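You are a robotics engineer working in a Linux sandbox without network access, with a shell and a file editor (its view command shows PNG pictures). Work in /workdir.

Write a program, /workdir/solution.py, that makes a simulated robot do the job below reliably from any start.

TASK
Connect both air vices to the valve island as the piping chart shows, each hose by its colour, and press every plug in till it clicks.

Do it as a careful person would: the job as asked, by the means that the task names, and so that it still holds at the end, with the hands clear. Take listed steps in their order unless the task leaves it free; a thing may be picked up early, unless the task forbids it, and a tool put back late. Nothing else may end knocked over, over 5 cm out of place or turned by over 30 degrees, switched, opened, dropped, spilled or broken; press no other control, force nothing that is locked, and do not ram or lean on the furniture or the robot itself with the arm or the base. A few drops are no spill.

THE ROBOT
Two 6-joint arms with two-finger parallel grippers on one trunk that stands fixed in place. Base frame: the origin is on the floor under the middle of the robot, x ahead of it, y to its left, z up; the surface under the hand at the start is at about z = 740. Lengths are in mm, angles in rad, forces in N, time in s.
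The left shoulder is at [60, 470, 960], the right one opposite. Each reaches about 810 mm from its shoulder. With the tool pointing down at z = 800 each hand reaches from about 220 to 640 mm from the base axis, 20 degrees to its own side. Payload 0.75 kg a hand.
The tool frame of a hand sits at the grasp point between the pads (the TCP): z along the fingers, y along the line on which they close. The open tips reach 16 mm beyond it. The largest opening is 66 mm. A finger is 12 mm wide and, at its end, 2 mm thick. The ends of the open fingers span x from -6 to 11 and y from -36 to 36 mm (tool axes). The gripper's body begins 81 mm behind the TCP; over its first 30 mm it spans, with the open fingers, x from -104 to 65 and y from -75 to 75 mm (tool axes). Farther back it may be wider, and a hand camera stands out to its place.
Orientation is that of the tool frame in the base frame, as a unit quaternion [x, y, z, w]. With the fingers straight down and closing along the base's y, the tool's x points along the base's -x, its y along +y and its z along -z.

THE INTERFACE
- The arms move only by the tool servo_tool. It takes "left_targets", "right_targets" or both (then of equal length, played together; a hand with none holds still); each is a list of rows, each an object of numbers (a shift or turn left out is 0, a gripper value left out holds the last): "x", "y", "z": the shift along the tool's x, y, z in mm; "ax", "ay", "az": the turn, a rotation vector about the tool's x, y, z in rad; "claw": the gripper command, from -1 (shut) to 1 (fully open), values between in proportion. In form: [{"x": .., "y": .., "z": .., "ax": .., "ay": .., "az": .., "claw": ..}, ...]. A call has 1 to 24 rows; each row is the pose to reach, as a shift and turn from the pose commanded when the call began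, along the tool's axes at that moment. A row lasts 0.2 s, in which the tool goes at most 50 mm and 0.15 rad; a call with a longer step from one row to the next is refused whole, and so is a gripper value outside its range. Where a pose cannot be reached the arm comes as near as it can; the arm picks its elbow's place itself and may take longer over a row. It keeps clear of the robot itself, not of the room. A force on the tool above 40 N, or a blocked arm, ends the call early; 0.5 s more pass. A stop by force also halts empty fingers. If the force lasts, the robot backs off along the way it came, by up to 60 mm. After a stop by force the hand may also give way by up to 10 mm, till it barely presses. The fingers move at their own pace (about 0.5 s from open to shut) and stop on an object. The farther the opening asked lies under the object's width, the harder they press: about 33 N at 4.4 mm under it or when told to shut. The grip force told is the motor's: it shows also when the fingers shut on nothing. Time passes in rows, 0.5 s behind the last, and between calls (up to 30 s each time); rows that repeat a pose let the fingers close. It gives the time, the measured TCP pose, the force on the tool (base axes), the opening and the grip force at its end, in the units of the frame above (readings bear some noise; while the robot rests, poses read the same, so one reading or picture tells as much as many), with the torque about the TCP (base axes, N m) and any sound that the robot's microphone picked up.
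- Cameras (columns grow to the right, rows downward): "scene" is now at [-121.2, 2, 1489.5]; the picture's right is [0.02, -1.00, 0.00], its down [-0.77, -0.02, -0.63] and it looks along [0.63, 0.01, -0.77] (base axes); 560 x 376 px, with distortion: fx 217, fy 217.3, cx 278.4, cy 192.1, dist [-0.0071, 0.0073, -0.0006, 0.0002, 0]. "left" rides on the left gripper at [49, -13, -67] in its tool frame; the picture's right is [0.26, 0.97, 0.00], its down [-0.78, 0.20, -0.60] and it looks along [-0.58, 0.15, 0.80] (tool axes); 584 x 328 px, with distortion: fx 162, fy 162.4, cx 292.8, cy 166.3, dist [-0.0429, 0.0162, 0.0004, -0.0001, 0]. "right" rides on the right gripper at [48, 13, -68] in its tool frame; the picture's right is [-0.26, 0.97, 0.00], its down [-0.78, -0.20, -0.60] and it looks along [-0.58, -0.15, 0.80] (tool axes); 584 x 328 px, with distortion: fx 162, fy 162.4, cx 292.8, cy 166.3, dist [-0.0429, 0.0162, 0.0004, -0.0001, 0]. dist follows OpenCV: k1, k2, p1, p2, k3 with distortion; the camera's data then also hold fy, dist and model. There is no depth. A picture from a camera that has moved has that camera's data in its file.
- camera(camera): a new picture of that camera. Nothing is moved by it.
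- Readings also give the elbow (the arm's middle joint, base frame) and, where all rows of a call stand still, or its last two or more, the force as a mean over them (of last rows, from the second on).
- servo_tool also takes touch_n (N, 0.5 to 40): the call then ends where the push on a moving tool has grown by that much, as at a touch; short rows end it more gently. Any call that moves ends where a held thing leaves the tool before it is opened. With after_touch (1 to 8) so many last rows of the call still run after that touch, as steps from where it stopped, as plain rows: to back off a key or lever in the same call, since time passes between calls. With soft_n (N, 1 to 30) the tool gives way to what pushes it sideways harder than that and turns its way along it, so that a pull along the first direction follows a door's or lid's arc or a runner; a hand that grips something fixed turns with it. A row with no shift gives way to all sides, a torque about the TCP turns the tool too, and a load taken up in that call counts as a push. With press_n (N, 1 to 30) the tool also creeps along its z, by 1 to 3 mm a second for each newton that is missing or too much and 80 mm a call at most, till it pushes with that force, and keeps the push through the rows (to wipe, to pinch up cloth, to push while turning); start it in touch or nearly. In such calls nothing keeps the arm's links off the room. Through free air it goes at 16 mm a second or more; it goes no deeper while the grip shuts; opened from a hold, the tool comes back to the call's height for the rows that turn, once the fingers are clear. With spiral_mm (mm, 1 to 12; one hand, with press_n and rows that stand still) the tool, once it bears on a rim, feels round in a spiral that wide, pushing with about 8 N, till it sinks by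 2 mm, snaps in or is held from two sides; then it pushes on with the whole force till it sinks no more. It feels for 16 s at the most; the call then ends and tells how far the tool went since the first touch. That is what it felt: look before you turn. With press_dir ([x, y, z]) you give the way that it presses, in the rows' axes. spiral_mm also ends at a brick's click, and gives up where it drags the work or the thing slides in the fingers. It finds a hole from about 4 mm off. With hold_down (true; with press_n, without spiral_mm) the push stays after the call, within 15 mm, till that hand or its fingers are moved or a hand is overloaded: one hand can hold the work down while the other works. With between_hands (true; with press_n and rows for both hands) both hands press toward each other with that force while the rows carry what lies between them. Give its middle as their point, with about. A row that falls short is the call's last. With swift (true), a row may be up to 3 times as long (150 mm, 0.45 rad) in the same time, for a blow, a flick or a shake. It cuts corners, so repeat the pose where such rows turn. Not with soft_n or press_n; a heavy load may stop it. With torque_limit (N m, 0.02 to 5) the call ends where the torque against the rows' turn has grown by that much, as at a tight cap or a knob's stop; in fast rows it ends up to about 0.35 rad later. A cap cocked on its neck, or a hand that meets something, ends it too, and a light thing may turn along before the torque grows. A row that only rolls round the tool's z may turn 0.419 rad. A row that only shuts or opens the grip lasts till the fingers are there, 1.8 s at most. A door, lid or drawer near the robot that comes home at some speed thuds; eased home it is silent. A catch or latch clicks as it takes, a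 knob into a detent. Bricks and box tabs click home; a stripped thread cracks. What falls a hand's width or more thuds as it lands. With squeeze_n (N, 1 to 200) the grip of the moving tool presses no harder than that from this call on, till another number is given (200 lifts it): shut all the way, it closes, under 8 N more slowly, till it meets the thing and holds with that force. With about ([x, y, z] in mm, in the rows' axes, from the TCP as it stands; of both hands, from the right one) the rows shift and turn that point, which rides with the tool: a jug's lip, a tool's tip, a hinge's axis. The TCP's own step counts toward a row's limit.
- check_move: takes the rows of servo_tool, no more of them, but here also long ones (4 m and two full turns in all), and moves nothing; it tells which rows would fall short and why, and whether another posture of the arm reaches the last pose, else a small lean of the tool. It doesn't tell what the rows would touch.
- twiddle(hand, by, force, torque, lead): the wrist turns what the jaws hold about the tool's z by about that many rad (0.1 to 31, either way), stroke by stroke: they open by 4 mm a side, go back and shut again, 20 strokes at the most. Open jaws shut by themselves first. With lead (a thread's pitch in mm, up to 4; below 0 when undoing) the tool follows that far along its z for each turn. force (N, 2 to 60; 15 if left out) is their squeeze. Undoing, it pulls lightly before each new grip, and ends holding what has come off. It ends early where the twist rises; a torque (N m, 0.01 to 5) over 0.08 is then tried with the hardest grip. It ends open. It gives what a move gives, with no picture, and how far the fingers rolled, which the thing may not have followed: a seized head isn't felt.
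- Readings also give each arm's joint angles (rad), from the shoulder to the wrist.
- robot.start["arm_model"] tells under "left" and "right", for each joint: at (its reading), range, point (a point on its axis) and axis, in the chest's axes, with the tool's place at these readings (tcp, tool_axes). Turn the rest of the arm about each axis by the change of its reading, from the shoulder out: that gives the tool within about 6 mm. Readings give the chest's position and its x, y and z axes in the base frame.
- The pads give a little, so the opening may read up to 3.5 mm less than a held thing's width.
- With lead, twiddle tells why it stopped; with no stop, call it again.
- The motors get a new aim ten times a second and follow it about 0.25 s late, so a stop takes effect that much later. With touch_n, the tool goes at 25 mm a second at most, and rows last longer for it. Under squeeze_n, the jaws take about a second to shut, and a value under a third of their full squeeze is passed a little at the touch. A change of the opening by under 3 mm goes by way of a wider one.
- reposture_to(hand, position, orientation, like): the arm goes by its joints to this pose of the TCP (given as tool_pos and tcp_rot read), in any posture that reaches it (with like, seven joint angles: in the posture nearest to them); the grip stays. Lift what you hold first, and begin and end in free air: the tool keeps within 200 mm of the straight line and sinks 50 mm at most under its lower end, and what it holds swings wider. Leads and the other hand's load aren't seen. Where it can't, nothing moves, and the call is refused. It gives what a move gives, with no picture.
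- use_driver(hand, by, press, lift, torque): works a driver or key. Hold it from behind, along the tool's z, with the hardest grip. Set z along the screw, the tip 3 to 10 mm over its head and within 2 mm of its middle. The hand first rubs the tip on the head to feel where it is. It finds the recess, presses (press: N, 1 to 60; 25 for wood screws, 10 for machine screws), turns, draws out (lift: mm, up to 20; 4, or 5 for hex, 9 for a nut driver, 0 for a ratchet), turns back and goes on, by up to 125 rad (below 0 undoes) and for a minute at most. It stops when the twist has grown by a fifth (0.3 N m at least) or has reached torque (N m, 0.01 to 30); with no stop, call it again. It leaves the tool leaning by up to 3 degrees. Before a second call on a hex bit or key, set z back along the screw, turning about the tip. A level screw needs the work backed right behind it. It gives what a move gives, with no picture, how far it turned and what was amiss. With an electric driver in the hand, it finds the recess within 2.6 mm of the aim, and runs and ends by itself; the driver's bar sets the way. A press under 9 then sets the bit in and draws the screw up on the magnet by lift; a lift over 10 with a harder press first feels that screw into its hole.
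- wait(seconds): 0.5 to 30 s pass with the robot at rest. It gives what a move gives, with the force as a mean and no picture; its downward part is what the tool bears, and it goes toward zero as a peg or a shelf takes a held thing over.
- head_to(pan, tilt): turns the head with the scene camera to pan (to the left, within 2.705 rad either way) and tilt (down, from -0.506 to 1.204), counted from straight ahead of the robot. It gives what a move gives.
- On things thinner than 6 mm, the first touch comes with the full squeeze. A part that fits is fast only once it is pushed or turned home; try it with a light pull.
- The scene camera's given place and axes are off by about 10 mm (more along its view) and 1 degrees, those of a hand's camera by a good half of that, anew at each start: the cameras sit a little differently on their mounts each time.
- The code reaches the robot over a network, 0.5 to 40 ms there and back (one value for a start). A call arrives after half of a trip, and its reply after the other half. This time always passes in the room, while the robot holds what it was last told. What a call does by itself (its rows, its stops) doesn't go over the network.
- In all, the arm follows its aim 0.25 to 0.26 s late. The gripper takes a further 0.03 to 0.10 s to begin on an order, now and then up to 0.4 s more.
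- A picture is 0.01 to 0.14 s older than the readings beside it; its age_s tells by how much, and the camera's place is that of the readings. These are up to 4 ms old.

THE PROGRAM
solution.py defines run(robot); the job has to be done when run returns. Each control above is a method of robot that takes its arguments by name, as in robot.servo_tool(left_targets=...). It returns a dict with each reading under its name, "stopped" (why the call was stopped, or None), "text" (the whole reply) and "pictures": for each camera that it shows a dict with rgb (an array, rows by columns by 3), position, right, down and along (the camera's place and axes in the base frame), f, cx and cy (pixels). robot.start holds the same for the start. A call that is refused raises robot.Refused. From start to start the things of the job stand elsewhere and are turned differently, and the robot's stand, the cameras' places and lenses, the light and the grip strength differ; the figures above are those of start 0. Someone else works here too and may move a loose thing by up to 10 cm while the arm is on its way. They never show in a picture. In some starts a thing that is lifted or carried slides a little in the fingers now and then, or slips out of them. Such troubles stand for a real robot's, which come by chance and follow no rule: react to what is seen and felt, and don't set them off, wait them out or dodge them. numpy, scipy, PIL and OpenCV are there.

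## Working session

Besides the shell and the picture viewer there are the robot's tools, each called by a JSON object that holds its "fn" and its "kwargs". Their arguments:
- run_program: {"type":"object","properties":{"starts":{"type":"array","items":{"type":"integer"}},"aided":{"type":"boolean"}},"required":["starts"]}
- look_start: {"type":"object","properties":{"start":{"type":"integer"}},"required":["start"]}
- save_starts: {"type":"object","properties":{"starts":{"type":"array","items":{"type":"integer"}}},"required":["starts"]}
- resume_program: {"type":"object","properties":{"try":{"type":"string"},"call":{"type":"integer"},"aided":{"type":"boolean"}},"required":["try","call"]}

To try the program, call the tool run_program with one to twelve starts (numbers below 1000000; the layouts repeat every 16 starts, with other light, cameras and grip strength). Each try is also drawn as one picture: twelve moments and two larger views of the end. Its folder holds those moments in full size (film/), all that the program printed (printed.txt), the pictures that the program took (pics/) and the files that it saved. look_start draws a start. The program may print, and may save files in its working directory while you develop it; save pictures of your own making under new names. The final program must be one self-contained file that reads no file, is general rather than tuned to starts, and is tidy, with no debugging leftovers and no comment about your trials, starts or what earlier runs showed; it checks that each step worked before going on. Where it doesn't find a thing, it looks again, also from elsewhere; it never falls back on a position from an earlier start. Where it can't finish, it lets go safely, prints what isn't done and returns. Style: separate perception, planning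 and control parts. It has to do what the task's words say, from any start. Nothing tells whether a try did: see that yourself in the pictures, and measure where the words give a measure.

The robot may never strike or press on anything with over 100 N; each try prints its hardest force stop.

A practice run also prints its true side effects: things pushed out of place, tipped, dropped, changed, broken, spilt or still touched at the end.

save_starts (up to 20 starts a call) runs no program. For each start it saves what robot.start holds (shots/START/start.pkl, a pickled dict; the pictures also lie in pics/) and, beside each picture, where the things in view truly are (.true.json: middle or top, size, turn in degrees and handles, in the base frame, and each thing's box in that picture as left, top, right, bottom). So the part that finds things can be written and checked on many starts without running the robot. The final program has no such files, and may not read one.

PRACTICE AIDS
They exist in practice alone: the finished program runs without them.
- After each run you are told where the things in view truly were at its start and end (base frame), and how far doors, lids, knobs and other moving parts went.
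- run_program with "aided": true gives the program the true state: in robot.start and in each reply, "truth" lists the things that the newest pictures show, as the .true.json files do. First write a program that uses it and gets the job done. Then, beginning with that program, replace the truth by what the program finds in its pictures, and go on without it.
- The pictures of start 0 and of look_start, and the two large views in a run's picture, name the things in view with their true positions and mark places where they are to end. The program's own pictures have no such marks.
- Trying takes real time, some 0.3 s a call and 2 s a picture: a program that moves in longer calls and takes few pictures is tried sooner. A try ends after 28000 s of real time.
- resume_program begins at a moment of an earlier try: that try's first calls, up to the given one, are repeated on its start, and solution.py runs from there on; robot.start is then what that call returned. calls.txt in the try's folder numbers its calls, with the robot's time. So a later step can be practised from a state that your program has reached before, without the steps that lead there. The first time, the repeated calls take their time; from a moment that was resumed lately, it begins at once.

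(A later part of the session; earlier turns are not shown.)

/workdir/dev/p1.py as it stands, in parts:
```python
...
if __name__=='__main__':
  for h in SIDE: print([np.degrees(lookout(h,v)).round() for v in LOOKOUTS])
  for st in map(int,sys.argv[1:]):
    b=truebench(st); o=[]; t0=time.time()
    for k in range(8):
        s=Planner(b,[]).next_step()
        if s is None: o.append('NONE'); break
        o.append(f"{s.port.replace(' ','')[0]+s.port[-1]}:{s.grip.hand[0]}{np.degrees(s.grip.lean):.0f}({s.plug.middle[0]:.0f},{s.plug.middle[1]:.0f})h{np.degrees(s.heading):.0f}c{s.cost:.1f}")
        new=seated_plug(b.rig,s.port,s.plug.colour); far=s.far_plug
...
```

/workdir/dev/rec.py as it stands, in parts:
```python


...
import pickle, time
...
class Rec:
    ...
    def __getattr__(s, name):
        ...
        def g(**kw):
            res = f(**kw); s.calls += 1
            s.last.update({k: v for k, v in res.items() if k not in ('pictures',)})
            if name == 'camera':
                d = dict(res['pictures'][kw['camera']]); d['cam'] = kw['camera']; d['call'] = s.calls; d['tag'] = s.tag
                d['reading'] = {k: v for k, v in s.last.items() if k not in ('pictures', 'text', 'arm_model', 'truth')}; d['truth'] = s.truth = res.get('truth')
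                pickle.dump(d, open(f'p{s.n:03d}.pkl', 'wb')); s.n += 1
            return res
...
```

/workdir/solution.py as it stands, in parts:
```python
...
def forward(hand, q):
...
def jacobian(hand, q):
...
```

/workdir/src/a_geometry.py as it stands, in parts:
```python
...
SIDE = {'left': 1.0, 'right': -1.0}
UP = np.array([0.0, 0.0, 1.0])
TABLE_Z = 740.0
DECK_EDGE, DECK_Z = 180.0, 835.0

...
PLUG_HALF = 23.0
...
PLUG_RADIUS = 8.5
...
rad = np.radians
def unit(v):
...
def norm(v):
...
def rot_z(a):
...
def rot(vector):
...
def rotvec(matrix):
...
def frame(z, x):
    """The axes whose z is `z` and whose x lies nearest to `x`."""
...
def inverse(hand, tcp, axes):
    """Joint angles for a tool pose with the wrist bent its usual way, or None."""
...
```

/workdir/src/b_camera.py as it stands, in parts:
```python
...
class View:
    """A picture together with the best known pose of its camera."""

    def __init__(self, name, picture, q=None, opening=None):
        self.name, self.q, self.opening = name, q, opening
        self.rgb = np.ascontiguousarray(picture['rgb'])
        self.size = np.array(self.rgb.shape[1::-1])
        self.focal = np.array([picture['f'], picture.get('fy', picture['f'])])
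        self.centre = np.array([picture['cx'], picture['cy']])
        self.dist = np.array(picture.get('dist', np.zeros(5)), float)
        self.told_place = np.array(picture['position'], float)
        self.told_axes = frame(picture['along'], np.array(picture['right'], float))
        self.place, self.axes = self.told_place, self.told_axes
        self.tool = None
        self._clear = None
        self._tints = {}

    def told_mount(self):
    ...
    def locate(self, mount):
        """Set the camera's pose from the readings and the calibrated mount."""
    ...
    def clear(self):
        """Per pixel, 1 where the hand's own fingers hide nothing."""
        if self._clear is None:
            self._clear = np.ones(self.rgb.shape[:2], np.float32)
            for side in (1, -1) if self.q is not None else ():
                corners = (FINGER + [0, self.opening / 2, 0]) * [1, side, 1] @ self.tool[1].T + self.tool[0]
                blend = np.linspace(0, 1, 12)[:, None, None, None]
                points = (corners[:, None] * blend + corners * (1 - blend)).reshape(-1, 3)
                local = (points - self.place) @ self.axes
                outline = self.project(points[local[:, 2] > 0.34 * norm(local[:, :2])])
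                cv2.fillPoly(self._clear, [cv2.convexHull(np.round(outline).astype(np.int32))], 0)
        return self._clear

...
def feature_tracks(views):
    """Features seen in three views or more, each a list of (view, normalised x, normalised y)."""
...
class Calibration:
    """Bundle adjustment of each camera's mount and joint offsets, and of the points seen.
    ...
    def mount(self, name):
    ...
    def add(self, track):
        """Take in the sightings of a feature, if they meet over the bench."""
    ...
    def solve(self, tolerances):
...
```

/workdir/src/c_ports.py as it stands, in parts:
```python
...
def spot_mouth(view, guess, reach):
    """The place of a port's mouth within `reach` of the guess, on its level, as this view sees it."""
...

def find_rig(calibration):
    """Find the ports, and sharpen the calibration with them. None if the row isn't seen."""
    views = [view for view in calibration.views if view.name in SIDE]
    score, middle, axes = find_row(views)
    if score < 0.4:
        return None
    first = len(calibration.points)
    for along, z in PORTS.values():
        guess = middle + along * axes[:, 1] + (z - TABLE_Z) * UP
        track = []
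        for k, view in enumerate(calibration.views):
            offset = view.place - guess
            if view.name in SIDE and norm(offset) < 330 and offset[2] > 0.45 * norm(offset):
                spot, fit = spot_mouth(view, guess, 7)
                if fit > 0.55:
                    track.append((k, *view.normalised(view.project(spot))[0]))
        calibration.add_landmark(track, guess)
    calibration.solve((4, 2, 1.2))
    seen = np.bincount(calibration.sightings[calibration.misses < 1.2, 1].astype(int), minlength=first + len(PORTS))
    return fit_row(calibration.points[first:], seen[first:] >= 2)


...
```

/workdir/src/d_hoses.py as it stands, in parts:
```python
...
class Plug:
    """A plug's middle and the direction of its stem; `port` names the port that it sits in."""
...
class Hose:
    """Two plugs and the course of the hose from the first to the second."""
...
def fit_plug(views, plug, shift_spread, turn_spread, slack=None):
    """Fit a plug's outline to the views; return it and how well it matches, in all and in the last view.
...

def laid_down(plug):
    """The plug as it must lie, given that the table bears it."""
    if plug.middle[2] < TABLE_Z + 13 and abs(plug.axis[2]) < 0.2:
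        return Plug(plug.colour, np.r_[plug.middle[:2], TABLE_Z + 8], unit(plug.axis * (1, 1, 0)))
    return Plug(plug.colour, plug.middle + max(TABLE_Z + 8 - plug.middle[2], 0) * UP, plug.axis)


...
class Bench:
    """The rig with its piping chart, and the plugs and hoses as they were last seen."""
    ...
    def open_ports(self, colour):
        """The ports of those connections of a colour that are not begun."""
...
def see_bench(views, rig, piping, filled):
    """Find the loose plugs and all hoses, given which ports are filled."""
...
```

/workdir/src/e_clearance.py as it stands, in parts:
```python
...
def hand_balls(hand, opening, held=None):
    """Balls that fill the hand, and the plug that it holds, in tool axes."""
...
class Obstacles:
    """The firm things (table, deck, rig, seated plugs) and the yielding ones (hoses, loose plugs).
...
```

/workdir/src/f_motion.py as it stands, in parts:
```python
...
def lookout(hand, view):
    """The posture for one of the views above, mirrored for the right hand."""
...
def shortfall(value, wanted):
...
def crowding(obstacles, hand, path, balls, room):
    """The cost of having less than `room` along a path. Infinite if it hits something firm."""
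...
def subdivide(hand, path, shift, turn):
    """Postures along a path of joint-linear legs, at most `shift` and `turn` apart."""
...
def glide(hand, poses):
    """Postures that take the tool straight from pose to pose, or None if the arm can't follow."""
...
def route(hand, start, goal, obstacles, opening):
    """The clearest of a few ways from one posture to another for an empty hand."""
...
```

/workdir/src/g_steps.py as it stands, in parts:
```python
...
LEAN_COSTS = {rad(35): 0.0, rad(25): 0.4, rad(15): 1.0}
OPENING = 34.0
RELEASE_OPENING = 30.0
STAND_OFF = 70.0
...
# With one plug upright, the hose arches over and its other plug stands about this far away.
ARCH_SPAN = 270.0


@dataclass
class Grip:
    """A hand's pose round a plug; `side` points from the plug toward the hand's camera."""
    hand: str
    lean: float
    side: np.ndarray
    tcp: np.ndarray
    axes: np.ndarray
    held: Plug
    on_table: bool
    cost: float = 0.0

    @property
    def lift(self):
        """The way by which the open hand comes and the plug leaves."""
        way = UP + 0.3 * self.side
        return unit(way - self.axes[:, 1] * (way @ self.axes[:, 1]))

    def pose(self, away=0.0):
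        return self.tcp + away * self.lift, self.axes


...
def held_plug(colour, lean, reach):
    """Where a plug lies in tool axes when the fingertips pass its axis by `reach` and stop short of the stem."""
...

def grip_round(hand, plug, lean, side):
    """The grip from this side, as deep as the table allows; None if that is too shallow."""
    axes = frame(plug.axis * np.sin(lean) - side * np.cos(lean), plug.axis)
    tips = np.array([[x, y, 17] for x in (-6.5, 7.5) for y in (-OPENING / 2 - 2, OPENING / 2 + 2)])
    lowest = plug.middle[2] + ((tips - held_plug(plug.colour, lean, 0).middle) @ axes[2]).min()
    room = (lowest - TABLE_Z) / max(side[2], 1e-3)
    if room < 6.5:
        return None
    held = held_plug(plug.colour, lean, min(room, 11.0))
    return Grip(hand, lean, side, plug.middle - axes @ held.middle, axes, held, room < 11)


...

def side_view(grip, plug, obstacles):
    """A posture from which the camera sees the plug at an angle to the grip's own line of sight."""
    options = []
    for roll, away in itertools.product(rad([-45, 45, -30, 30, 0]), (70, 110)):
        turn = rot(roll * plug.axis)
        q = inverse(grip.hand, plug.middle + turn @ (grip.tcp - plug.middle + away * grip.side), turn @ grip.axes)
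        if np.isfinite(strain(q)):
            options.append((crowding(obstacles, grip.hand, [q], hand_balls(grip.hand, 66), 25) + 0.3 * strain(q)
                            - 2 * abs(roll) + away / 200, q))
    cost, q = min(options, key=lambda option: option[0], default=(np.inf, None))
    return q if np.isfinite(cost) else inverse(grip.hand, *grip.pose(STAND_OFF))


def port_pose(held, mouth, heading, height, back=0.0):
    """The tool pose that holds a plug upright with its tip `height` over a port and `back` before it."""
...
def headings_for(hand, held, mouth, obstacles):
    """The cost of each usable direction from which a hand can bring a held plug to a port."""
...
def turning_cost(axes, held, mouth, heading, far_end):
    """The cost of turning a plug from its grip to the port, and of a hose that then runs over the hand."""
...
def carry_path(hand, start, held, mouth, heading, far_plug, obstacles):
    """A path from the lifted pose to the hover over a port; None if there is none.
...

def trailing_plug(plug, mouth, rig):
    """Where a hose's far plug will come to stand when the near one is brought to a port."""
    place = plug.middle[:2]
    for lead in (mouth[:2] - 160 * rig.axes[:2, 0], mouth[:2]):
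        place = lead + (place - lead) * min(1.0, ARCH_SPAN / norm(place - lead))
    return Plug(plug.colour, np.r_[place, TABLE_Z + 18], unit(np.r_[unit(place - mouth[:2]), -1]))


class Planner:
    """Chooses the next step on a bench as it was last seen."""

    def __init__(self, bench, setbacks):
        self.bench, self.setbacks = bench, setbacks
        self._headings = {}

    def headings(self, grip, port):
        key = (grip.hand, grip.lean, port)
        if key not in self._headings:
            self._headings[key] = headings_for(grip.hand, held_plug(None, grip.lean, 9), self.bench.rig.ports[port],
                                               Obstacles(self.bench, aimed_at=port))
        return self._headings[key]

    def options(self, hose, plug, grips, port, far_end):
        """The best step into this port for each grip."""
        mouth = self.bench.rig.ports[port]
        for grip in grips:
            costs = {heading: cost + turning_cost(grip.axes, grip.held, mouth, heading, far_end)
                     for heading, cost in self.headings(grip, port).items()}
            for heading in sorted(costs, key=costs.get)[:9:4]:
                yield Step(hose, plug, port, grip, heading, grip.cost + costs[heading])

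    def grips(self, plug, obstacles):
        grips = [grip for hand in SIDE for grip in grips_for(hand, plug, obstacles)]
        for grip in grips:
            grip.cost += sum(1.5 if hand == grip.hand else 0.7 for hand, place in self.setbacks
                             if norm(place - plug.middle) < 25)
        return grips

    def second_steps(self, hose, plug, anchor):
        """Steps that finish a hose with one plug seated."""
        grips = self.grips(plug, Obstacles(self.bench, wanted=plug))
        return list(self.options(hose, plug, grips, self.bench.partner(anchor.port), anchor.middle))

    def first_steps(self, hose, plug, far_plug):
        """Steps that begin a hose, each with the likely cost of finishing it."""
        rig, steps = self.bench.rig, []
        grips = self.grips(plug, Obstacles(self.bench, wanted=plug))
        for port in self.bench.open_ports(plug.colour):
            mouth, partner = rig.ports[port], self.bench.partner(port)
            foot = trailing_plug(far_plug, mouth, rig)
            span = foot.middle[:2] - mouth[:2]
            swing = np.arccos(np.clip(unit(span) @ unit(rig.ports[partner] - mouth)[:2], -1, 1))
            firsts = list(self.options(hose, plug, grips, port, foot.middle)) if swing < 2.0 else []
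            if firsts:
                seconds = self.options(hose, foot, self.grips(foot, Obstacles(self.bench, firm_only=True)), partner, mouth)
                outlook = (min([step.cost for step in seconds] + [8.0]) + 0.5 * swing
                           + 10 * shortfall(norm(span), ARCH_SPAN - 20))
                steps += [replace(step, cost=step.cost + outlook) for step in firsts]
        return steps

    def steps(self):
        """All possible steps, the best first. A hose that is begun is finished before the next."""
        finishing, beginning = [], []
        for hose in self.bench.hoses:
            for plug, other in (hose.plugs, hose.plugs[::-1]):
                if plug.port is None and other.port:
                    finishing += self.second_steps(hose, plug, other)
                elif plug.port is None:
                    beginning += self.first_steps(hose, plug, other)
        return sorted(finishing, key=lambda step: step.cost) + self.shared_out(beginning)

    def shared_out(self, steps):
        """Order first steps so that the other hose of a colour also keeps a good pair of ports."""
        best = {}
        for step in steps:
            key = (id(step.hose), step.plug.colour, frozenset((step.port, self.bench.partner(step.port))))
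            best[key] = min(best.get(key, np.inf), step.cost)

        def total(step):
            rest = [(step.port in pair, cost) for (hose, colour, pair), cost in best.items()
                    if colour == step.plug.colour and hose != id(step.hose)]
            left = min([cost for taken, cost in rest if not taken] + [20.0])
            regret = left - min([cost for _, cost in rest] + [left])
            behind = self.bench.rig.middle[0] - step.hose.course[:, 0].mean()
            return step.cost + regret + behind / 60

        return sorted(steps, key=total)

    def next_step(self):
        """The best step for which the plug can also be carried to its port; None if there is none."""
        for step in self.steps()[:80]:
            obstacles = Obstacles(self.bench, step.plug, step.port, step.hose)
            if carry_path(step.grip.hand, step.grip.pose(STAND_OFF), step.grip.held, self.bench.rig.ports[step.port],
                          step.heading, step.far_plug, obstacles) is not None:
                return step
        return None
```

View /workdir/v/a.png

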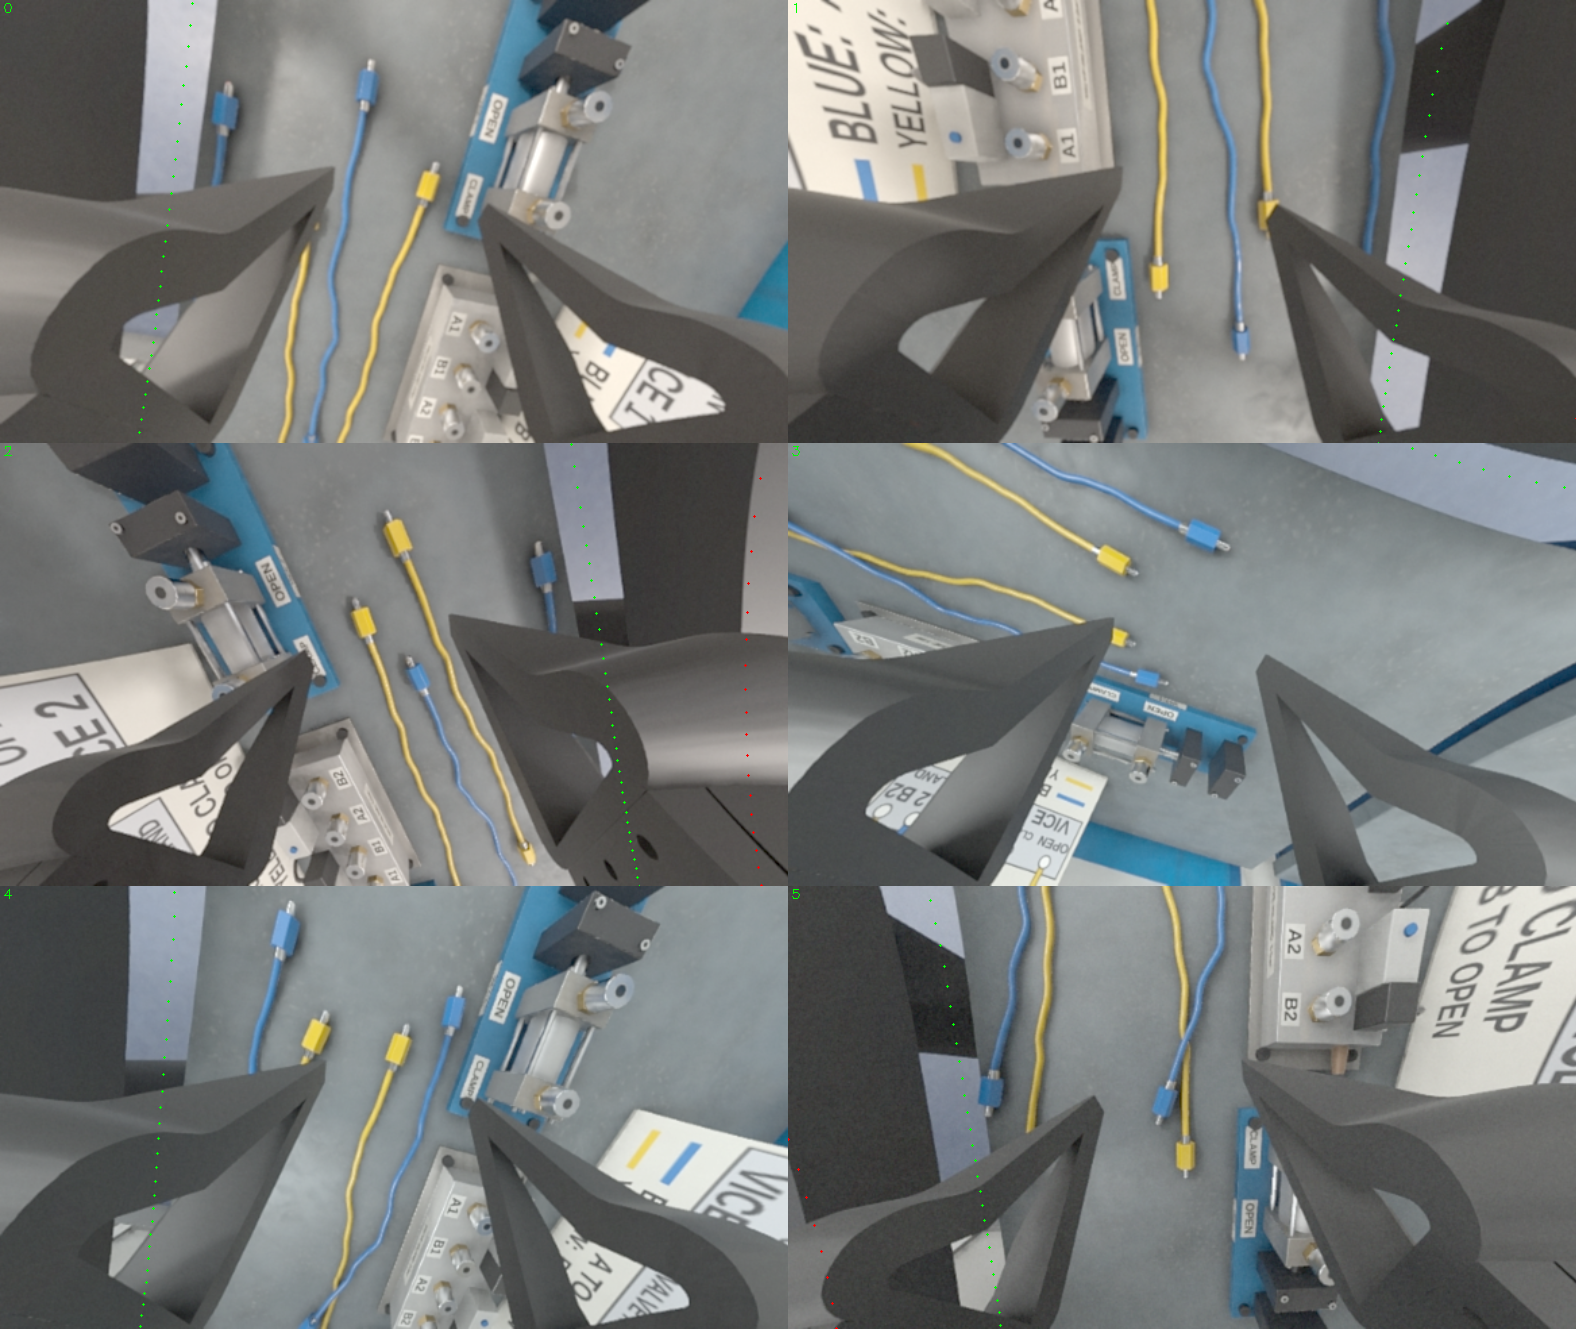

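```bash
cd /workdir; python3 - <<'E'
s=open('/workdir/src/a_geometry.py').read()
s=s.replace("DECK_EDGE, DECK_Z = 180.0, 835.0","DECK_EDGE, DECK_Z = 182.0, 835.0")
open('/workdir/src/a_geometry.py','w').write(s)

s=open('/workdir/src/g_steps.py').read()
s=s.replace("""OPENING = 34.0
""","""OPENING_COSTS = {34.0: 0.0, 26.0: 0.5}
ROLLS = rad(np.r_[-165:-30:15, -30:30:5, 30:181:15])
# How far the fingertips pass the plug's axis: at best, for pressing it home, and for just moving it.
FULL_REACH, FIRM_REACH, LEAST_REACH = 11.0, 6.0, 3.0
""")
s=s.replace("""    lean: float
    side: np.ndarray
    tcp: np.ndarray
    axes: np.ndarray
    held: Plug
    on_table: bool
""","""    lean: float
    opening: float
    side: np.ndarray
    reach: float
    tcp: np.ndarray
    axes: np.ndarray
    held: Plug
""")
a=s.index("def grip_round("); b=s.index("def side_view(")
s=s[:a]+'''def grip_round(hand, plug, lean, opening, side):
    """The grip from this side, as deep as the table allows; None if that is too shallow."""
    axes = frame(plug.axis * np.sin(lean) - side * np.cos(lean), plug.axis)

    def room(width):
        tips = np.array([[x, y, 17] for x in (-6.5, 7.5) for y in (-width / 2 - 2, width / 2 + 2)])
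        lowest = plug.middle[2] + ((tips - held_plug(None, lean, 0).middle) @ axes[2]).min()
        return (lowest - TABLE_Z) / max(side[2], 1e-3)

    reach = min(room(2 * PLUG_RADIUS), room(opening) + 2.5, FULL_REACH)
    if reach < LEAST_REACH:
        return None
    held = held_plug(plug.colour, lean, reach)
    return Grip(hand, lean, opening, side, reach, plug.middle - axes @ held.middle, axes, held)


def grips_for(hand, plug, obstacles, leans=LEAN_COSTS, openings=OPENING_COSTS):
    """The usable grips of one hand on a plug."""
    top = frame(plug.axis, UP + (-0.01, 0, 0))[:, 0]
    grips = []
    for roll, lean, opening in itertools.product(ROLLS, leans, openings):
        side = rot(roll * plug.axis) @ top
        grip = grip_round(hand, plug, lean, opening, side) if side[2] > -0.2 else None
        if grip is None:
            continue
        path = [inverse(hand, *grip.pose(away)) for away in (0, 25, STAND_OFF)]
        grip.cost = (LEAN_COSTS[lean] + OPENING_COSTS[opening] + 1.5 * (top[2] - side[2]) + 4 * shortfall(grip.reach, 8)
                     + max(map(strain, path)))
        if np.isfinite(grip.cost):
            grip.cost += (crowding(obstacles, hand, path, hand_balls(hand, opening), 12)
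                          + 2 * crowding(obstacles, hand, path[:1], hand_balls(hand, 20), 4))
        if np.isfinite(grip.cost):
            grips.append(grip)
    return grips


def adjusted_grip(grip, plug, obstacles):
    """The grip most like a planned one on the plug as it is now seen; None if there is none."""
    leans = [lean for lean in LEAN_COSTS if lean <= grip.lean]
    grips = [other for other in grips_for(grip.hand, plug, obstacles, leans, [grip.opening])
             if other.reach >= min(grip.reach - 1, FIRM_REACH)]
    return min(grips, key=lambda other: other.cost + 4 * norm(rotvec(other.axes @ grip.axes.T)), default=None)


'''+s[b:]
s=s.replace('''@dataclass
class Step:
    """One plug to be taken and pressed into one port."""
    hose: Hose
    plug: Plug
    port: str
    grip: Grip
    heading: float
    cost: float
''','''@dataclass
class Step:
    """One plug to be taken and either pressed into `port` or laid down at a better `place`."""
    hose: Hose
    plug: Plug
    grip: Grip
    cost: float
    port: str = None
    heading: float = 0.0
    place: Plug = None
''')
s=s.replace('''def trailing_plug(''','''def shift_path(grip, plug, place, obstacles):
    """A path that lifts a gripped plug and lays it down at another place; None if there is none."""
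    turn = rot_z(np.arctan2(*place.axis[1::-1]) - np.arctan2(*plug.axis[1::-1]))
    tcp, axes = place.middle + turn @ (grip.tcp - plug.middle) + 4 * UP, turn @ grip.axes
    path = glide(grip.hand, [grip.pose(STAND_OFF), (tcp + STAND_OFF * UP, axes), (tcp, axes)])
    if path is None or np.isinf(crowding(obstacles, grip.hand, path, hand_balls(grip.hand, 17), 10)):
        return None
    return path


def trailing_plug(''')
a=s.index("class Planner:")
s=s[:a]+'''class Planner:
    """Chooses the next step on a bench as it was last seen.

    `setbacks` lists the hand and the plug's place of each step that went wrong.
    """

    def __init__(self, bench, setbacks):
        self.bench, self.setbacks = bench, setbacks
        self._headings = {}

    def headings(self, grip, port):
        key = (grip.hand, grip.lean, port)
        if key not in self._headings:
            self._headings[key] = headings_for(grip.hand, held_plug(None, grip.lean, 9), self.bench.rig.ports[port],
                                               Obstacles(self.bench, aimed_at=port))
        return self._headings[key]

    def grips(self, plug, obstacles, reach=FIRM_REACH, **choices):
        """For each hand and lean, the best few grips that are at least `reach` deep."""
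        kinds = {}
        for hand in SIDE:
            for grip in grips_for(hand, plug, obstacles, **choices):
                grip.cost += sum(1.5 if other == hand else 0.7 for other, place in self.setbacks
                                 if norm(place - plug.middle) < 25)
                if grip.reach >= reach:
                    kinds.setdefault((hand, grip.lean), []).append(grip)
        return [grip for grips in kinds.values() for grip in sorted(grips, key=lambda grip: grip.cost)[:12]]

    def insertions(self, hose, plug, grips, port, far_end):
        """For each grip, a few steps into this port."""
        mouth = self.bench.rig.ports[port]
        for grip in grips:
            costs = {heading: cost + turning_cost(grip.axes, grip.held, mouth, heading, far_end)
                     for heading, cost in self.headings(grip, port).items()}
            for heading in sorted(costs, key=costs.get)[:9:4]:
                yield Step(hose, plug, grip, grip.cost + costs[heading], port, heading)

    def steps_for(self, hose, plug, far_plug, grips):
        """The steps that seat a plug; those that begin a hose bear the likely cost of finishing it."""
        rig, steps = self.bench.rig, []
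        if far_plug.port:
            return list(self.insertions(hose, plug, grips, self.bench.partner(far_plug.port), far_plug.middle))
        for port in self.bench.open_ports(plug.colour):
            mouth, partner = rig.ports[port], self.bench.partner(port)
            foot = trailing_plug(far_plug, mouth, rig)
            span = foot.middle[:2] - mouth[:2]
            swing = np.arccos(np.clip(unit(span) @ unit(rig.ports[partner] - mouth)[:2], -1, 1))
            firsts = list(self.insertions(hose, plug, grips, port, foot.middle)) if swing < 2.0 else []
            if firsts:
                seconds = self.insertions(hose, foot, self.imagined_grips(foot), partner, mouth)
                outlook = (min([step.cost for step in seconds] + [8.0]) + 0.5 * swing
                           + 10 * shortfall(norm(span), ARCH_SPAN - 20))
                steps += [replace(step, cost=step.cost + outlook) for step in firsts]
        return steps

    def imagined_grips(self, plug):
        return self.grips(plug, Obstacles(self.bench, firm_only=True), openings=[max(OPENING_COSTS)])

    def ranked(self, steps):
        """Order steps: hoses near the rig first, and so that the other hose of a colour keeps good ports."""
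        best = {}
        for step in steps:
            key = (id(step.hose), step.plug.colour, frozenset((step.port, self.bench.partner(step.port))))
            best[key] = min(best.get(key, np.inf), step.cost)

        def total(step):
            rest = [(step.port in pair, cost) for (hose, colour, pair), cost in best.items()
                    if colour == step.plug.colour and hose != id(step.hose)]
            left = min([cost for taken, cost in rest if not taken] + [20.0])
            regret = left - min([cost for _, cost in rest] + [left])
            return step.cost + regret + (self.bench.rig.middle[0] - step.hose.course[:, 0].mean()) / 60

        return sorted(steps, key=total)

    def best_insertion(self, ends):
        steps = [step for hose, plug, far_plug in ends
                 for step in self.steps_for(hose, plug, far_plug, self.grips(plug, Obstacles(self.bench, plug)))]
        for step in self.ranked([step for step in steps if step.cost < FAIR_COST])[:60]:
            obstacles = Obstacles(self.bench, step.plug, step.port, step.hose)
            if carry_path(step.grip.hand, step.grip.pose(STAND_OFF), step.grip.held, self.bench.rig.ports[step.port],
                          step.heading, step.far_plug, obstacles) is not None:
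                return step
        return None

    def best_shift(self, ends):
        """Swing or draw a plug to where it can be taken and seated better."""
        steps = []
        for hose, plug, far_plug in ends:
            grips = sorted(self.grips(plug, Obstacles(self.bench, plug), LEAST_REACH), key=lambda grip: grip.cost)
            obstacles = Obstacles(self.bench, plug, carried=hose)
            swings = (-1.0, -0.6, -0.3, 0.3, 0.6, 1.0) if far_plug.port else (-0.4, -0.2, 0.2, 0.4)
            for swing, draw in itertools.product(swings, (0,) if far_plug.port else (0, 150)):
                span = rot_z(swing) @ (plug.middle - far_plug.middle) * (1, 1, 0)
                middle = far_plug.middle + unit(span) * (ARCH_SPAN if far_plug.port else norm(span) + draw)
                axis = rot_z(swing) @ plug.axis
                place = Plug(plug.colour, np.r_[middle[:2], TABLE_Z + max(8, 3 - PLUG_HALF * axis[2])], axis)
                if not DECK_EDGE + 100 < middle[0] < self.bench.rig.middle[0] - 90:
                    continue
                grip = next((grip for grip in grips[:12] if shift_path(grip, plug, place, obstacles) is not None), None)
                if grip is not None:
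                    drawn = far_plug if far_plug.port else replace(far_plug, middle=far_plug.middle + draw * unit(span))
                    outlook = [step.cost for step in self.steps_for(hose, place, drawn, self.imagined_grips(place))]
                    cost = grip.cost + min(outlook + [20.0]) + norm(place.middle - plug.middle) / 200
                    steps.append(Step(hose, plug, grip, cost, place=place))
        return min(steps, key=lambda step: step.cost, default=None)

    def next_step(self):
        """Finish a hose that is begun, else begin one; move a plug first where neither goes. None if nothing does."""
        ends = [(hose, plug, other) for hose in self.bench.hoses for plug, other in (hose.plugs, hose.plugs[::-1])
                if plug.port is None]
        for group in ([end for end in ends if end[2].port], [end for end in ends if not end[2].port]):
            step = self.best_insertion(group) or self.best_shift(group)
            if step is not None:
                return step
        return None
'''
s=s.replace("ARCH_SPAN = 270.0\n","ARCH_SPAN = 270.0\nFAIR_COST = 14.0\n")
open('/workdir/src/g_steps.py','w').write(s)

s=open('/workdir/dev/p1.py').read()
s=s.replace("for k in range(8):","for k in range(12):\n        if all(p.port for p in b.plugs): break")
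s=s.replace("""        o.append(f"{s.port""","""        if s.port is None:
            o.append(f"SHIFT {s.grip.hand[0]}{np.degrees(s.grip.lean):.0f} side{s.grip.side.round(2)} w{s.grip.opening} r{s.grip.reach:.1f} c{s.grip.cost:.1f} {s.plug.middle.round()}->{s.place.middle.round()}")
            b.hoses=[h for h in b.hoses if h is not s.hose]+[Hose((s.place,s.far_plug),np.linspace(s.place.tail,s.far_plug.tail,39),1)]; b.plugs=[p for h in b.hoses for p in h.plugs]; continue
        o.append(f"{s.port""").replace("  for h in SIDE: print","  #")
open('/workdir/dev/p1.py','w').write(s)
E
python3 dev/p1.py 0 2 3 4 & python3 dev/p1.py 5 7 12 15; wait
```

```text
5 11 O2:r35(403,-210)h55c2.3 B2:r35(403,-24)h-25c2.4 C1:l35(342,288)h-60c2.3 A1:l35(384,-17)h0c2.4 O1:l35(317,157)h-50c2.3 B1:l35(371,70)h0c0.8 SHIFT r25 side[0.41 0.   0.91] w26.0 r4.0 c3.0 [ 223. -194.  748.]->[ 308. -185.  748.] C2:r35(308,-185)h0c2.7 A2:l35(330,8)h-15c2.1
7 10 O2:r35(373,-298)h55c2.2 B2:r35(408,-23)h0c2.4 C2:r25(361,-100)h5c2.6 A2:l35(384,47)h0c2.4 C1:l35(331,327)h-60c2.4 A1:l35(310,33)h0c2.3 B1:r35(301,-167)h0c3.0 O1:l35(297,207)h10c0.6
12 11 O1:l35(404,170)h-55c2.2 B1:l35(396,47)h0c0.9 O2:r35(372,-246)h55c2.3 B2:l35(362,-54)h-20c1.7 C2:r35(375,-163)h0c2.4 A2:l35(366,28)h0c2.3 C1:l25(262,264)h-15c3.7 A1:l35(326,14)h0c2.3
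15 10 C2:r35(373,-138)h10c2.3 A2:l35(359,134)h0c2.3 C1:l35(387,435)h-50c2.3 A1:l35(330,109)h0c2.9 O1:l35(309,205)h-40c2.2 B1:l35(360,167)h0c0.8 O2:r15(424,-62)h5c6.4 B2:l35(394,73)h0c2.4
0 9 O1:l35(424,161)h-45c3.2 B1:l35(391,104)h0c0.8 C1:l35(304,381)h5c2.4 A1:l35(391,24)h0c2.3 O2:r35(278,-171)h60c2.3 B2:l35(360,-0)h-15c1.8 C2:r15(244,-98)h20c5.7 A2:r35(332,58)h0c2.3
2 11 O1:l35(408,245)h-45c2.4 B1:l35(384,111)h0c0.9 O2:r35(325,-215)h60c2.3 B2:r35(361,6)h-15c1.8 C2:r35(277,-137)h5c2.2 A2:l35(373,95)h0c2.4 C1:l25(261,175)h-10c3.7 A1:l35(333,64)h0c2.3
3 10 O2:r35(401,-205)h55c2.3 B2:r35(385,-41)h-20c2.1 C2:r35(383,-151)h0c2.2 A2:l35(405,48)h0c2.4 O1:l35(310,209)h-55c2.3 B1:l35(341,82)h0c0.8 C1:l25(267,282)h-15c3.8 A1:l35(320,22)h0c2.3
4 12 O1:l35(401,307)h-40c2.3 B1:l35(399,149)h0c0.9 C2:r35(307,-156)h5c2.2 A2:l35(377,139)h0c2.3 C1:l25(300,405)h-5c2.8 A1:l35(344,102)h0c2.3 B2:l35(276,317)h0c3.7 O2:r35(269,-90)h0c0.7
```

```bash
cd /workdir; cat > src/h_control.py <<'E'


# ======================================================================================
# Control
# ======================================================================================

class Trouble(Exception):
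    """A step did not go as planned."""


class Arm:
    """Drives one arm. Postures given to it are true ones; it allows for the errors of its readings."""
    # How far each joint trails its command for friction, and how far it gives per N m.
    PLAY = rad([0.25, 1.25, 0.7, 0.4, 0.45, 0.45])
    GIVE = rad([0.15, 0.32, 0.25, 0.8, 0.55, 0.8])

    def __init__(self, robot, hand):
        self.robot, self.hand = robot, hand
        self.mount = None
        self.offsets = np.zeros(6)
        self.opening = 66.0
        self.clicked = False
        self.leads = {}
        self._read(robot.start)
        self.command = self.motors

    def calibrate(self, mount):
        self.mount, self.offsets = mount, mount.offsets

    @property
    def posture(self):
        return self.motors + self.offsets

    @property
    def pose(self):
        return forward(self.hand, self.posture)

    def _read(self, reply):
        """Take in a reply; the joint readings are coarse, so the tool's pose sharpens them."""
        q = np.delete(np.array(reply[f'{self.hand}_joint angles'], float), 2)
        tcp, axes = forward(self.hand, q)
        told_axes = Rotation.from_quat(reply[f'{self.hand}_tcp_rot']).as_matrix()
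        miss = np.r_[reply[f'{self.hand}_tool_pos'] - tcp, 100 * rotvec(told_axes @ axes.T)]
        slope = jacobian(self.hand, q) * np.repeat([1, 100], 3)[:, None]
        self.motors = q + np.linalg.solve(slope.T @ slope + 200 ** 2 * np.eye(6), slope.T @ miss)
        self.width = reply[f'{self.hand}_width']
        self.clicked |= any('heard' in line and ('snap' in line or 'click' in line) for line in reply['text'].splitlines())

    def _servo(self, commands, **options):
        """Play up to 24 postures of the motors; return why the call stopped, if it did."""
        start, axes = forward(self.hand, self.command)
        rows = []
        for q in commands:
            tcp, turned = forward(self.hand, q)
            values = np.r_[(tcp - start) @ axes, rotvec(axes.T @ turned), self.opening / 33 - 1]
            rows.append(dict(zip(('x', 'y', 'z', 'ax', 'ay', 'az', 'claw'), values.tolist())))
        reply = self.robot.servo_tool(**{f'{self.hand}_targets': rows}, **options)
        self._read(reply)
        self.command = self.motors if reply['stopped'] or options else commands[-1]
        return reply['stopped']

    def _play(self, commands, shift, turn, rest=1):
        steps = subdivide(self.hand, [self.command] + list(commands), shift, turn)
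        steps += [steps[-1]] * rest
        for first in range(0, len(steps), 24):
            stopped = self._servo(steps[first:first + 24])
            if stopped:
                raise Trouble(f'the {self.hand} arm was stopped: {stopped}')

    def jump(self, q):
        """Go to a posture through free air by the robot's own joint move, which also resets the command."""
        command = q - self.offsets
        tcp, axes = forward(self.hand, command)
        reply = self.robot.reposture_to(hand=self.hand, position=tcp.tolist(), like=np.insert(command, 2, 0).tolist(),
                                        orientation=Rotation.from_matrix(axes).as_quat().tolist())
        self._read(reply)
        self.command = self.motors if reply['stopped'] else command

    def follow(self, path, gently=False):
        self._play([q - self.offsets for q in path], *((24, 0.09) if gently else (40, 0.13)))

    def _rates(self, direction):
        """How the joints turn for a small move of the tool in a direction."""
        slope = jacobian(self.hand, self.posture) * np.repeat([1, 300], 3)[:, None]
        return slope.T @ np.linalg.solve(slope @ slope.T + 25 * np.eye(6), np.r_[direction, 0, 0, 0])

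    def settle(self, q, direction, tolerance):
        """Reach a posture closely, with every joint leaning on its friction as for a move in `direction`.

        Each try backs off and comes again, so the joints trail alike and the command can lead by that much.
        """
        sense = np.where(self._rates(direction) >= 0, 1.0, -1.0)
        goal = forward(self.hand, q)[0]
        for _ in range(4):
            aim = q - self.offsets + self.leads.get(tuple(sense), 0.7 * sense * self.PLAY)
            self._play([aim - share * sense * self.PLAY for share in (2.2, 2.2, 1.2, 0.5, 0.2, 0)], 30, 0.1)
            self.leads[tuple(sense)] = np.clip(aim - self.motors, -3 * self.PLAY - 0.01, 3 * self.PLAY + 0.01)
            if norm(self.pose[0] - goal) < tolerance:
                break
        return norm(self.pose[0] - goal)

    def advance(self, q):
        """Go on to a posture nearby with the lead that the command now has."""
        self._play([self.command + q - self.posture], 5, 0.05, rest=2)

    def set_opening(self, opening):
        self.opening = opening
        self._play([self.command], 10, 0.1, rest=2)

    def relax(self):
        """Stop pressing on whatever the hand touches."""
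        self._play([self.motors], 10, 0.1)

    def feel_for_bore(self, radius):
        """Lower the held plug and feel round in a spiral till it sinks."""
        down = self.pose[1].T @ -UP
        self._servo([self.command] * 4, press_n=6, press_dir=down.tolist(), spiral_mm=radius)

    def press_down(self, forces):
        """Press straight down with growing force till a click is heard; return whether it was."""
        start, q = self.command, self.posture
        per_newton = self.GIVE * (jacobian(self.hand, q)[:3].T @ -UP) / 1000 + self._rates(-UP) / 6
        for force in forces:
            if self.clicked or self._servo([start + force * per_newton] * 3):
                break
        return self.clicked

    def view(self, holding=False):
        picture = self.robot.camera(camera=self.hand)['pictures'][self.hand]
        view = View(self.hand, picture, self.motors, self.width, holding)
        return view.locate(self.mount or view.told_mount())
E
cat > src/i_job.py <<'E'


# ======================================================================================
# The job
# ======================================================================================

class Job:
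    """Pipes the hoses one plug at a time: look, choose a step, take the plug, press it home."""

    def __init__(self, robot):
        self.robot = robot
        self.arms = {hand: Arm(robot, hand) for hand in SIDE}
        self.head = self.bench = None
        self.views, self.filled, self.setbacks = [], set(), []

    def scene_view(self):
        view = View('scene', self.robot.camera(camera='scene')['pictures']['scene'])
        return view.locate(self.head or view.told_mount())

    def survey(self):
        """Look at the rig from many sides, to calibrate the cameras and find the ports."""
        for hand, arm in self.arms.items():
            arm.jump(lookout(hand, PARK))
        self.robot.head_to(pan=0.0, tilt=0.9)
        views = [self.scene_view()]
        for hand, arm in self.arms.items():
            for spot in SURVEY:
                arm.follow([lookout(hand, spot)])
                views.append(arm.view())
            arm.follow([lookout(hand, PARK)])
        calibration = Calibration(views)
        for track in feature_tracks(views):
            calibration.add(track)
        calibration.solve((20, 8, 3, 1.2))
        rig = find_rig(calibration)
        if rig is None:
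            raise Trouble('the ports were not found')
        self.head = calibration.mount('scene')
        for hand, arm in self.arms.items():
            arm.calibrate(calibration.mount(hand))
        self.bench = Bench(rig, PIPING, [], [])

    def look(self):
        """Find the plugs and hoses anew."""
        self.views = [self.scene_view()]
        for hand, arm in self.arms.items():
            for spot in LOOKOUTS:
                arm.follow([lookout(hand, spot)])
                self.views.append(arm.view())
            arm.follow([lookout(hand, PARK)])
        self.bench = see_bench(self.views, self.bench.rig, self.bench.piping, self.filled)

    def go(self, arm, goal, obstacles):
        arm.follow(route(arm.hand, arm.posture, goal, obstacles, arm.opening))

    def park(self, arm):
        park = lookout(arm.hand, PARK)
        self.go(arm, park, Obstacles(self.bench))
        arm.opening = 66.0
        arm.follow([park])
        arm.jump(park)

    def aim(self, plug, grip, views, obstacles):
        """Measure the plug again with a new close view, and adjust the grip."""
        plug, _, match = fit_plug(views, plug, 4 * np.eye(3), 0.15 * np.eye(3))
        self.note('aim', plug=plug, match=match)
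        if match < 0.6:
            raise Trouble('the plug is not where it was seen')
        plug = laid_down(plug)
        grip = adjusted_grip(grip, plug, obstacles)
        if grip is None:
            raise Trouble('the plug cannot be gripped as it lies')
        return plug, grip

    def take(self, arm, step):
        """Grip and lift a step's plug; return where it lay, the grip, and the plug in tool axes."""
        obstacles, all_round = Obstacles(self.bench, step.plug), Obstacles(self.bench)
        self.go(arm, side_view(step.grip, step.plug, all_round), all_round)
        views = self.views + [arm.view()]
        plug, grip = self.aim(step.plug, step.grip, views, obstacles)
        arm.opening = grip.opening
        self.go(arm, inverse(arm.hand, *grip.pose(STAND_OFF)), obstacles)
        arm.settle(inverse(arm.hand, *grip.pose(25)), -grip.lift, 6.0)
        plug, grip = self.aim(plug, grip, views + [arm.view()], obstacles)
        arm.settle(inverse(arm.hand, *grip.pose(20)), -grip.lift, 1.0)
        arm.advance(inverse(arm.hand, *grip.pose(-3 if grip.reach < FULL_REACH else 0)))
        self.note('down', arm=arm, grip=grip)
        arm.set_opening(0.0)
        tcp, axes = arm.pose
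        held = Plug(plug.colour, (plug.middle - tcp) @ axes * (1, 0, 1), unit(plug.axis @ axes * (1, 0, 1)))
        self.note('shut', arm=arm, held=held)
        if not 14.5 < arm.width < 19.5:
            raise Trouble(f'the fingers shut to {arm.width} mm, which is not the plug')
        arm.follow([inverse(arm.hand, *grip.pose(away)) for away in (25, STAND_OFF)], gently=True)
        return plug, grip, held

    def check_hold(self, arm, held):
        """Measure how the plug sits between the fingers; return that and the view."""
        if arm.width < 13:
            raise Trouble('the plug has slipped out of the fingers')
        view = arm.view(holding=True)
        held, match = fit_held_plug(view, held)
        self.note('hold', arm=arm, held=held, match=match)
        if match < 0.5:
            raise Trouble('the plug does not sit in the fingers as it should')
        return held, view

    def insert(self, arm, step, grip, held):
        mouth = self.bench.rig.ports[step.port]
        path = carry_path(arm.hand, grip.pose(STAND_OFF), held, mouth, step.heading, step.far_plug,
                          Obstacles(self.bench, step.plug, step.port, step.hose))
        if path is None:
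            raise Trouble('there is no way to the port with this grip')
        arm.follow(path, gently=True)

        def posture(height, back=0.0):
            return inverse(arm.hand, *port_pose(held, mouth, step.heading, height, back))

        views = []
        for height in (HOVER - 5, 15):
            arm.settle(posture(height), -UP, 4.0)
            held, view = self.check_hold(arm, held)
            views.append(view)
        mouth = refine_mouth(views, mouth)
        self.note('mouth', port=step.port, mouth=mouth)
        arm.clicked = False
        for radius in (4, 6, 8):
            arm.settle(posture(6), -UP, 0.7)
            self.note('over', arm=arm, held=held, mouth=mouth)
            arm.feel_for_bore(radius)
            self.note('felt', arm=arm, held=held, mouth=mouth)
            tcp, axes = arm.pose
            if mouth[2] - (tcp + axes @ held.tip)[2] > 3:
                arm.press_down((8, 14, 18, 22, 26))
                self.note('pressed', arm=arm, held=held, mouth=mouth)
            if arm.clicked:
                break
            arm.follow([posture(25)], gently=True)
            held, _ = self.check_hold(arm, held)
        else:
            raise Trouble('the plug did not click home')
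        self.filled.add(step.port)
        arm.relax()
        arm.set_opening(RELEASE_OPENING)
        tcp, axes = arm.pose
        arm.follow([inverse(arm.hand, tcp - 25 * axes[:, 2], axes), posture(25, 50), posture(HOVER, 90)], gently=True)
        self.note('left', arm=arm)

    def shift(self, arm, step, plug, grip):
        path = shift_path(grip, plug, step.place, Obstacles(self.bench, step.plug, carried=step.hose))
        if path is None:
            raise Trouble('there is no way to the new place with this grip')
        arm.follow(path, gently=True)
        arm.set_opening(grip.opening)
        arm.follow(path[:-5:-1])

    def do(self, step):
        arm = self.arms[step.grip.hand]
        try:
            plug, grip, held = self.take(arm, step)
            if step.port:
                self.insert(arm, step, grip, held)
            else:
                self.shift(arm, step, plug, grip)
        except Trouble as trouble:
            print(f'Setback: {trouble}')
            self.setbacks.append((arm.hand, step.plug.middle))
            arm.relax()
            arm.set_opening(RELEASE_OPENING)
        self.park(arm)

    def note(self, what, **things):
        pass

    def run(self):
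        self.survey()
        for _ in range(12):
            self.look()
            self.note('look')
            if len(self.filled) == len(PORTS):
                break
            step = Planner(self.bench, self.setbacks).next_step()
            self.note('step', step=step)
            if step is None:
                break
            self.do(step)


def run(robot):
    Job(robot).run()
E
python3 - <<'E'
s=open('/workdir/src/b_camera.py').read()
s=s.replace("def __init__(self, name, picture, q=None, opening=None):\n        self.name, self.q, self.opening = name, q, opening","def __init__(self, name, picture, q=None, opening=None, holding=False):\n        self.name, self.q, self.opening, self.holding = name, q, opening, holding")
s=s.replace('''        """Per pixel, 1 where the hand's own fingers hide nothing."""''','''        """Per pixel, 1 where the hand's own fingers hide nothing; only the near one can hide a held plug."""''')
s=s.replace("for side in (1, -1) if self.q is not None else ():","for side in () if self.q is None else (-SIDE[self.name],) if self.holding else (1, -1):")
open('/workdir/src/b_camera.py','w').write(s)
s=open('/workdir/src/c_ports.py').read()
s=s.replace('''def find_rig(''','''def refine_mouth(views, mouth):
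    """A port's mouth as these close views show it; it stays near where it was where they tell nothing."""
    normal, pull = np.diag([2.0, 2.0, 1.2]) ** 2, np.zeros(3)
    normal = np.linalg.inv(normal)
    for view in views:
        spot, fit = spot_mouth(view, mouth, 7)
        if fit > 0.55:
            ray = unit(spot - view.place)
            across = (np.eye(3) - np.outer(ray, ray)) / 0.4 ** 2
            normal, pull = normal + across, pull + across @ (spot - mouth)
    return mouth + np.linalg.solve(normal, pull)


def find_rig(''')
open('/workdir/src/c_ports.py','w').write(s)
s=open('/workdir/src/d_hoses.py').read()
s=s.replace('''def laid_down(''','''def fit_held_plug(view, held):
    """Fit a plug between the fingers, in tool axes, where it can slide along itself and pivot on the pads."""
    tcp, axes = view.tool
    axis, across = axes @ held.axis, axes[:, 1]
    side = np.cross(across, axis)
    plug, match, _ = fit_plug([view], Plug(held.colour, tcp + axes @ held.middle, axis),
                              np.column_stack([3 * axis, 1.0 * across, 0.7 * side]),
                              np.column_stack([0.04 * across, 0.02 * side, 0 * axis]), slack=[0.1])
    return Plug(held.colour, (plug.middle - tcp) @ axes, plug.axis @ axes), match


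def laid_down(''')
open('/workdir/src/d_hoses.py','w').write(s)
E
cat > dev/log.py <<'E'


# ---- development only: notes, with the truth where it is given
def _truth_plugs(T):
    if not T: return []
    ends=[np.array(e) for t in T if 'air hose' in t['name'] for e in t['corners']]; out=[]
    for t in T:
        if 'plug' in t['name']: out.append((t['name'].split()[0],np.array(t['centre']),t['tilt']))
    return out
def _near(job,p):
    T=[t for t in _truth_plugs(job.robot.truth) if t[0]==p.colour]
    if not T: return ''
    t=min(T,key=lambda t:norm(t[1]-p.middle)); return f' true{t[1]} tilt {t[2]}'
def _tilt(a): return round(float(np.degrees(np.arccos(abs(a[2])))))
def _note(job,what,arm=None,plug=None,match=None,held=None,mouth=None,step=None,grip=None,port=None):
    r=job.robot; o=f"[{r.calls} p{r.n-1} t{r.last['t']:.0f}] {what}"
    if what=='look':
        pickle.dump(dict(bench=job.bench,filled=job.filled,head=job.head,mounts={h:a.mount for h,a in job.arms.items()},n=r.n,calls=r.calls) and dict(rig=(job.bench.rig.middle,job.bench.rig.axes,job.bench.rig.ports),filled=set(job.filled),mounts={k:(m.place,m.axes,m.offsets) for k,m in [('scene',job.head)]+[(h,a.mount) for h,a in job.arms.items()]},n=r.n,calls=r.calls,setbacks=job.setbacks),open(f'state{r.n:03d}.pk','wb'))
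        o+=' '+' | '.join(h.plugs[0].colour[0]+f'{h.fit:.2f} '+' '.join(p.port or f'{p.middle.round().astype(int)}{_tilt(p.axis)}' for p in h.plugs) for h in job.bench.hoses)
    if step is not None: o+=f" {step.plug.colour} {step.plug.middle.round()} -> {step.port or step.place.middle.round()} {step.grip.hand} lean {np.degrees(step.grip.lean):.0f} side {step.grip.side} w {step.grip.opening} reach {step.grip.reach:.1f} heading {np.degrees(step.heading):.0f} cost {step.cost:.1f}"
    if plug is not None: o+=f' {plug.middle} tilt {_tilt(plug.axis)} ax {plug.axis}'+_near(job,plug)
    if grip is not None: o+=f' err(tool) {(arm.pose[0]-grip.tcp)@grip.axes} dz {(arm.pose[0]-grip.tcp)[2]:.1f} reach {grip.reach:.1f} lean {np.degrees(grip.lean):.0f}'
    if held is not None:
        tcp,axes=arm.pose; w=Plug(held.colour,tcp+axes@held.middle,axes@held.axis)
        if mouth is None: o+=f' held {held.middle} lean {np.degrees(np.arctan2(held.axis[2],held.axis[0])):.1f} y {held.axis[1]:.2f}'+(f' world {w.middle} tilt {_tilt(w.axis)}'+_near(job,w) if what=='hold' else '')
        else:
            hd=frame(UP,axes[:,2]); o+=f' tip-mouth(fwd,left,up) {(w.tip-mouth)@hd} tilt {_tilt(w.axis)}'
    if port is not None: o+=f' shift {mouth-job.bench.rig.ports[port]} at {mouth}'
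    if match is not None: o+=f' match {match:.2f}'
    if arm is not None: o+=f' w {arm.width}'
    if what in('felt','pressed'): o+=f" F {r.last[arm.hand+'_ft_force']} click {arm.clicked} "+' '.join(x[:75] for x in r.last['text'].split('\n') if x.startswith(('stopped in','the ')))
    print(o)
Job.note=_note
_run=run
def run(robot):
    _run(Rec(robot))
E
python3 - <<'E'
s=open('/workdir/dev/rec.py').read()
s=s.replace("            if name == 'camera':","""            odd=[x for x in res.get('text','').split('\\n') if ('heard' in x or 'short' in x or 'reach' in x or 'force' in x.lower() and 'stop' in x.lower()) and 'stops so far' not in x]
            if odd and name!='camera': print('    call',s.calls,name,odd)
            if name == 'camera':""")
open('/workdir/dev/rec.py','w').write(s)
E
cat > mk.sh <<'E'
#!/bin/bash
cd /workdir; if [ "$1" = final ]; then cat src/*.py > solution.py; else cat src/*.py dev/rec.py dev/log.py $@ > solution.py; fi; python3 -c "import ast;ast.parse(open('/workdir/solution.py').read())"; wc -l solution.py
E
chmod +x mk.sh; ./mk.sh
```

```text
1693 solution.py
```

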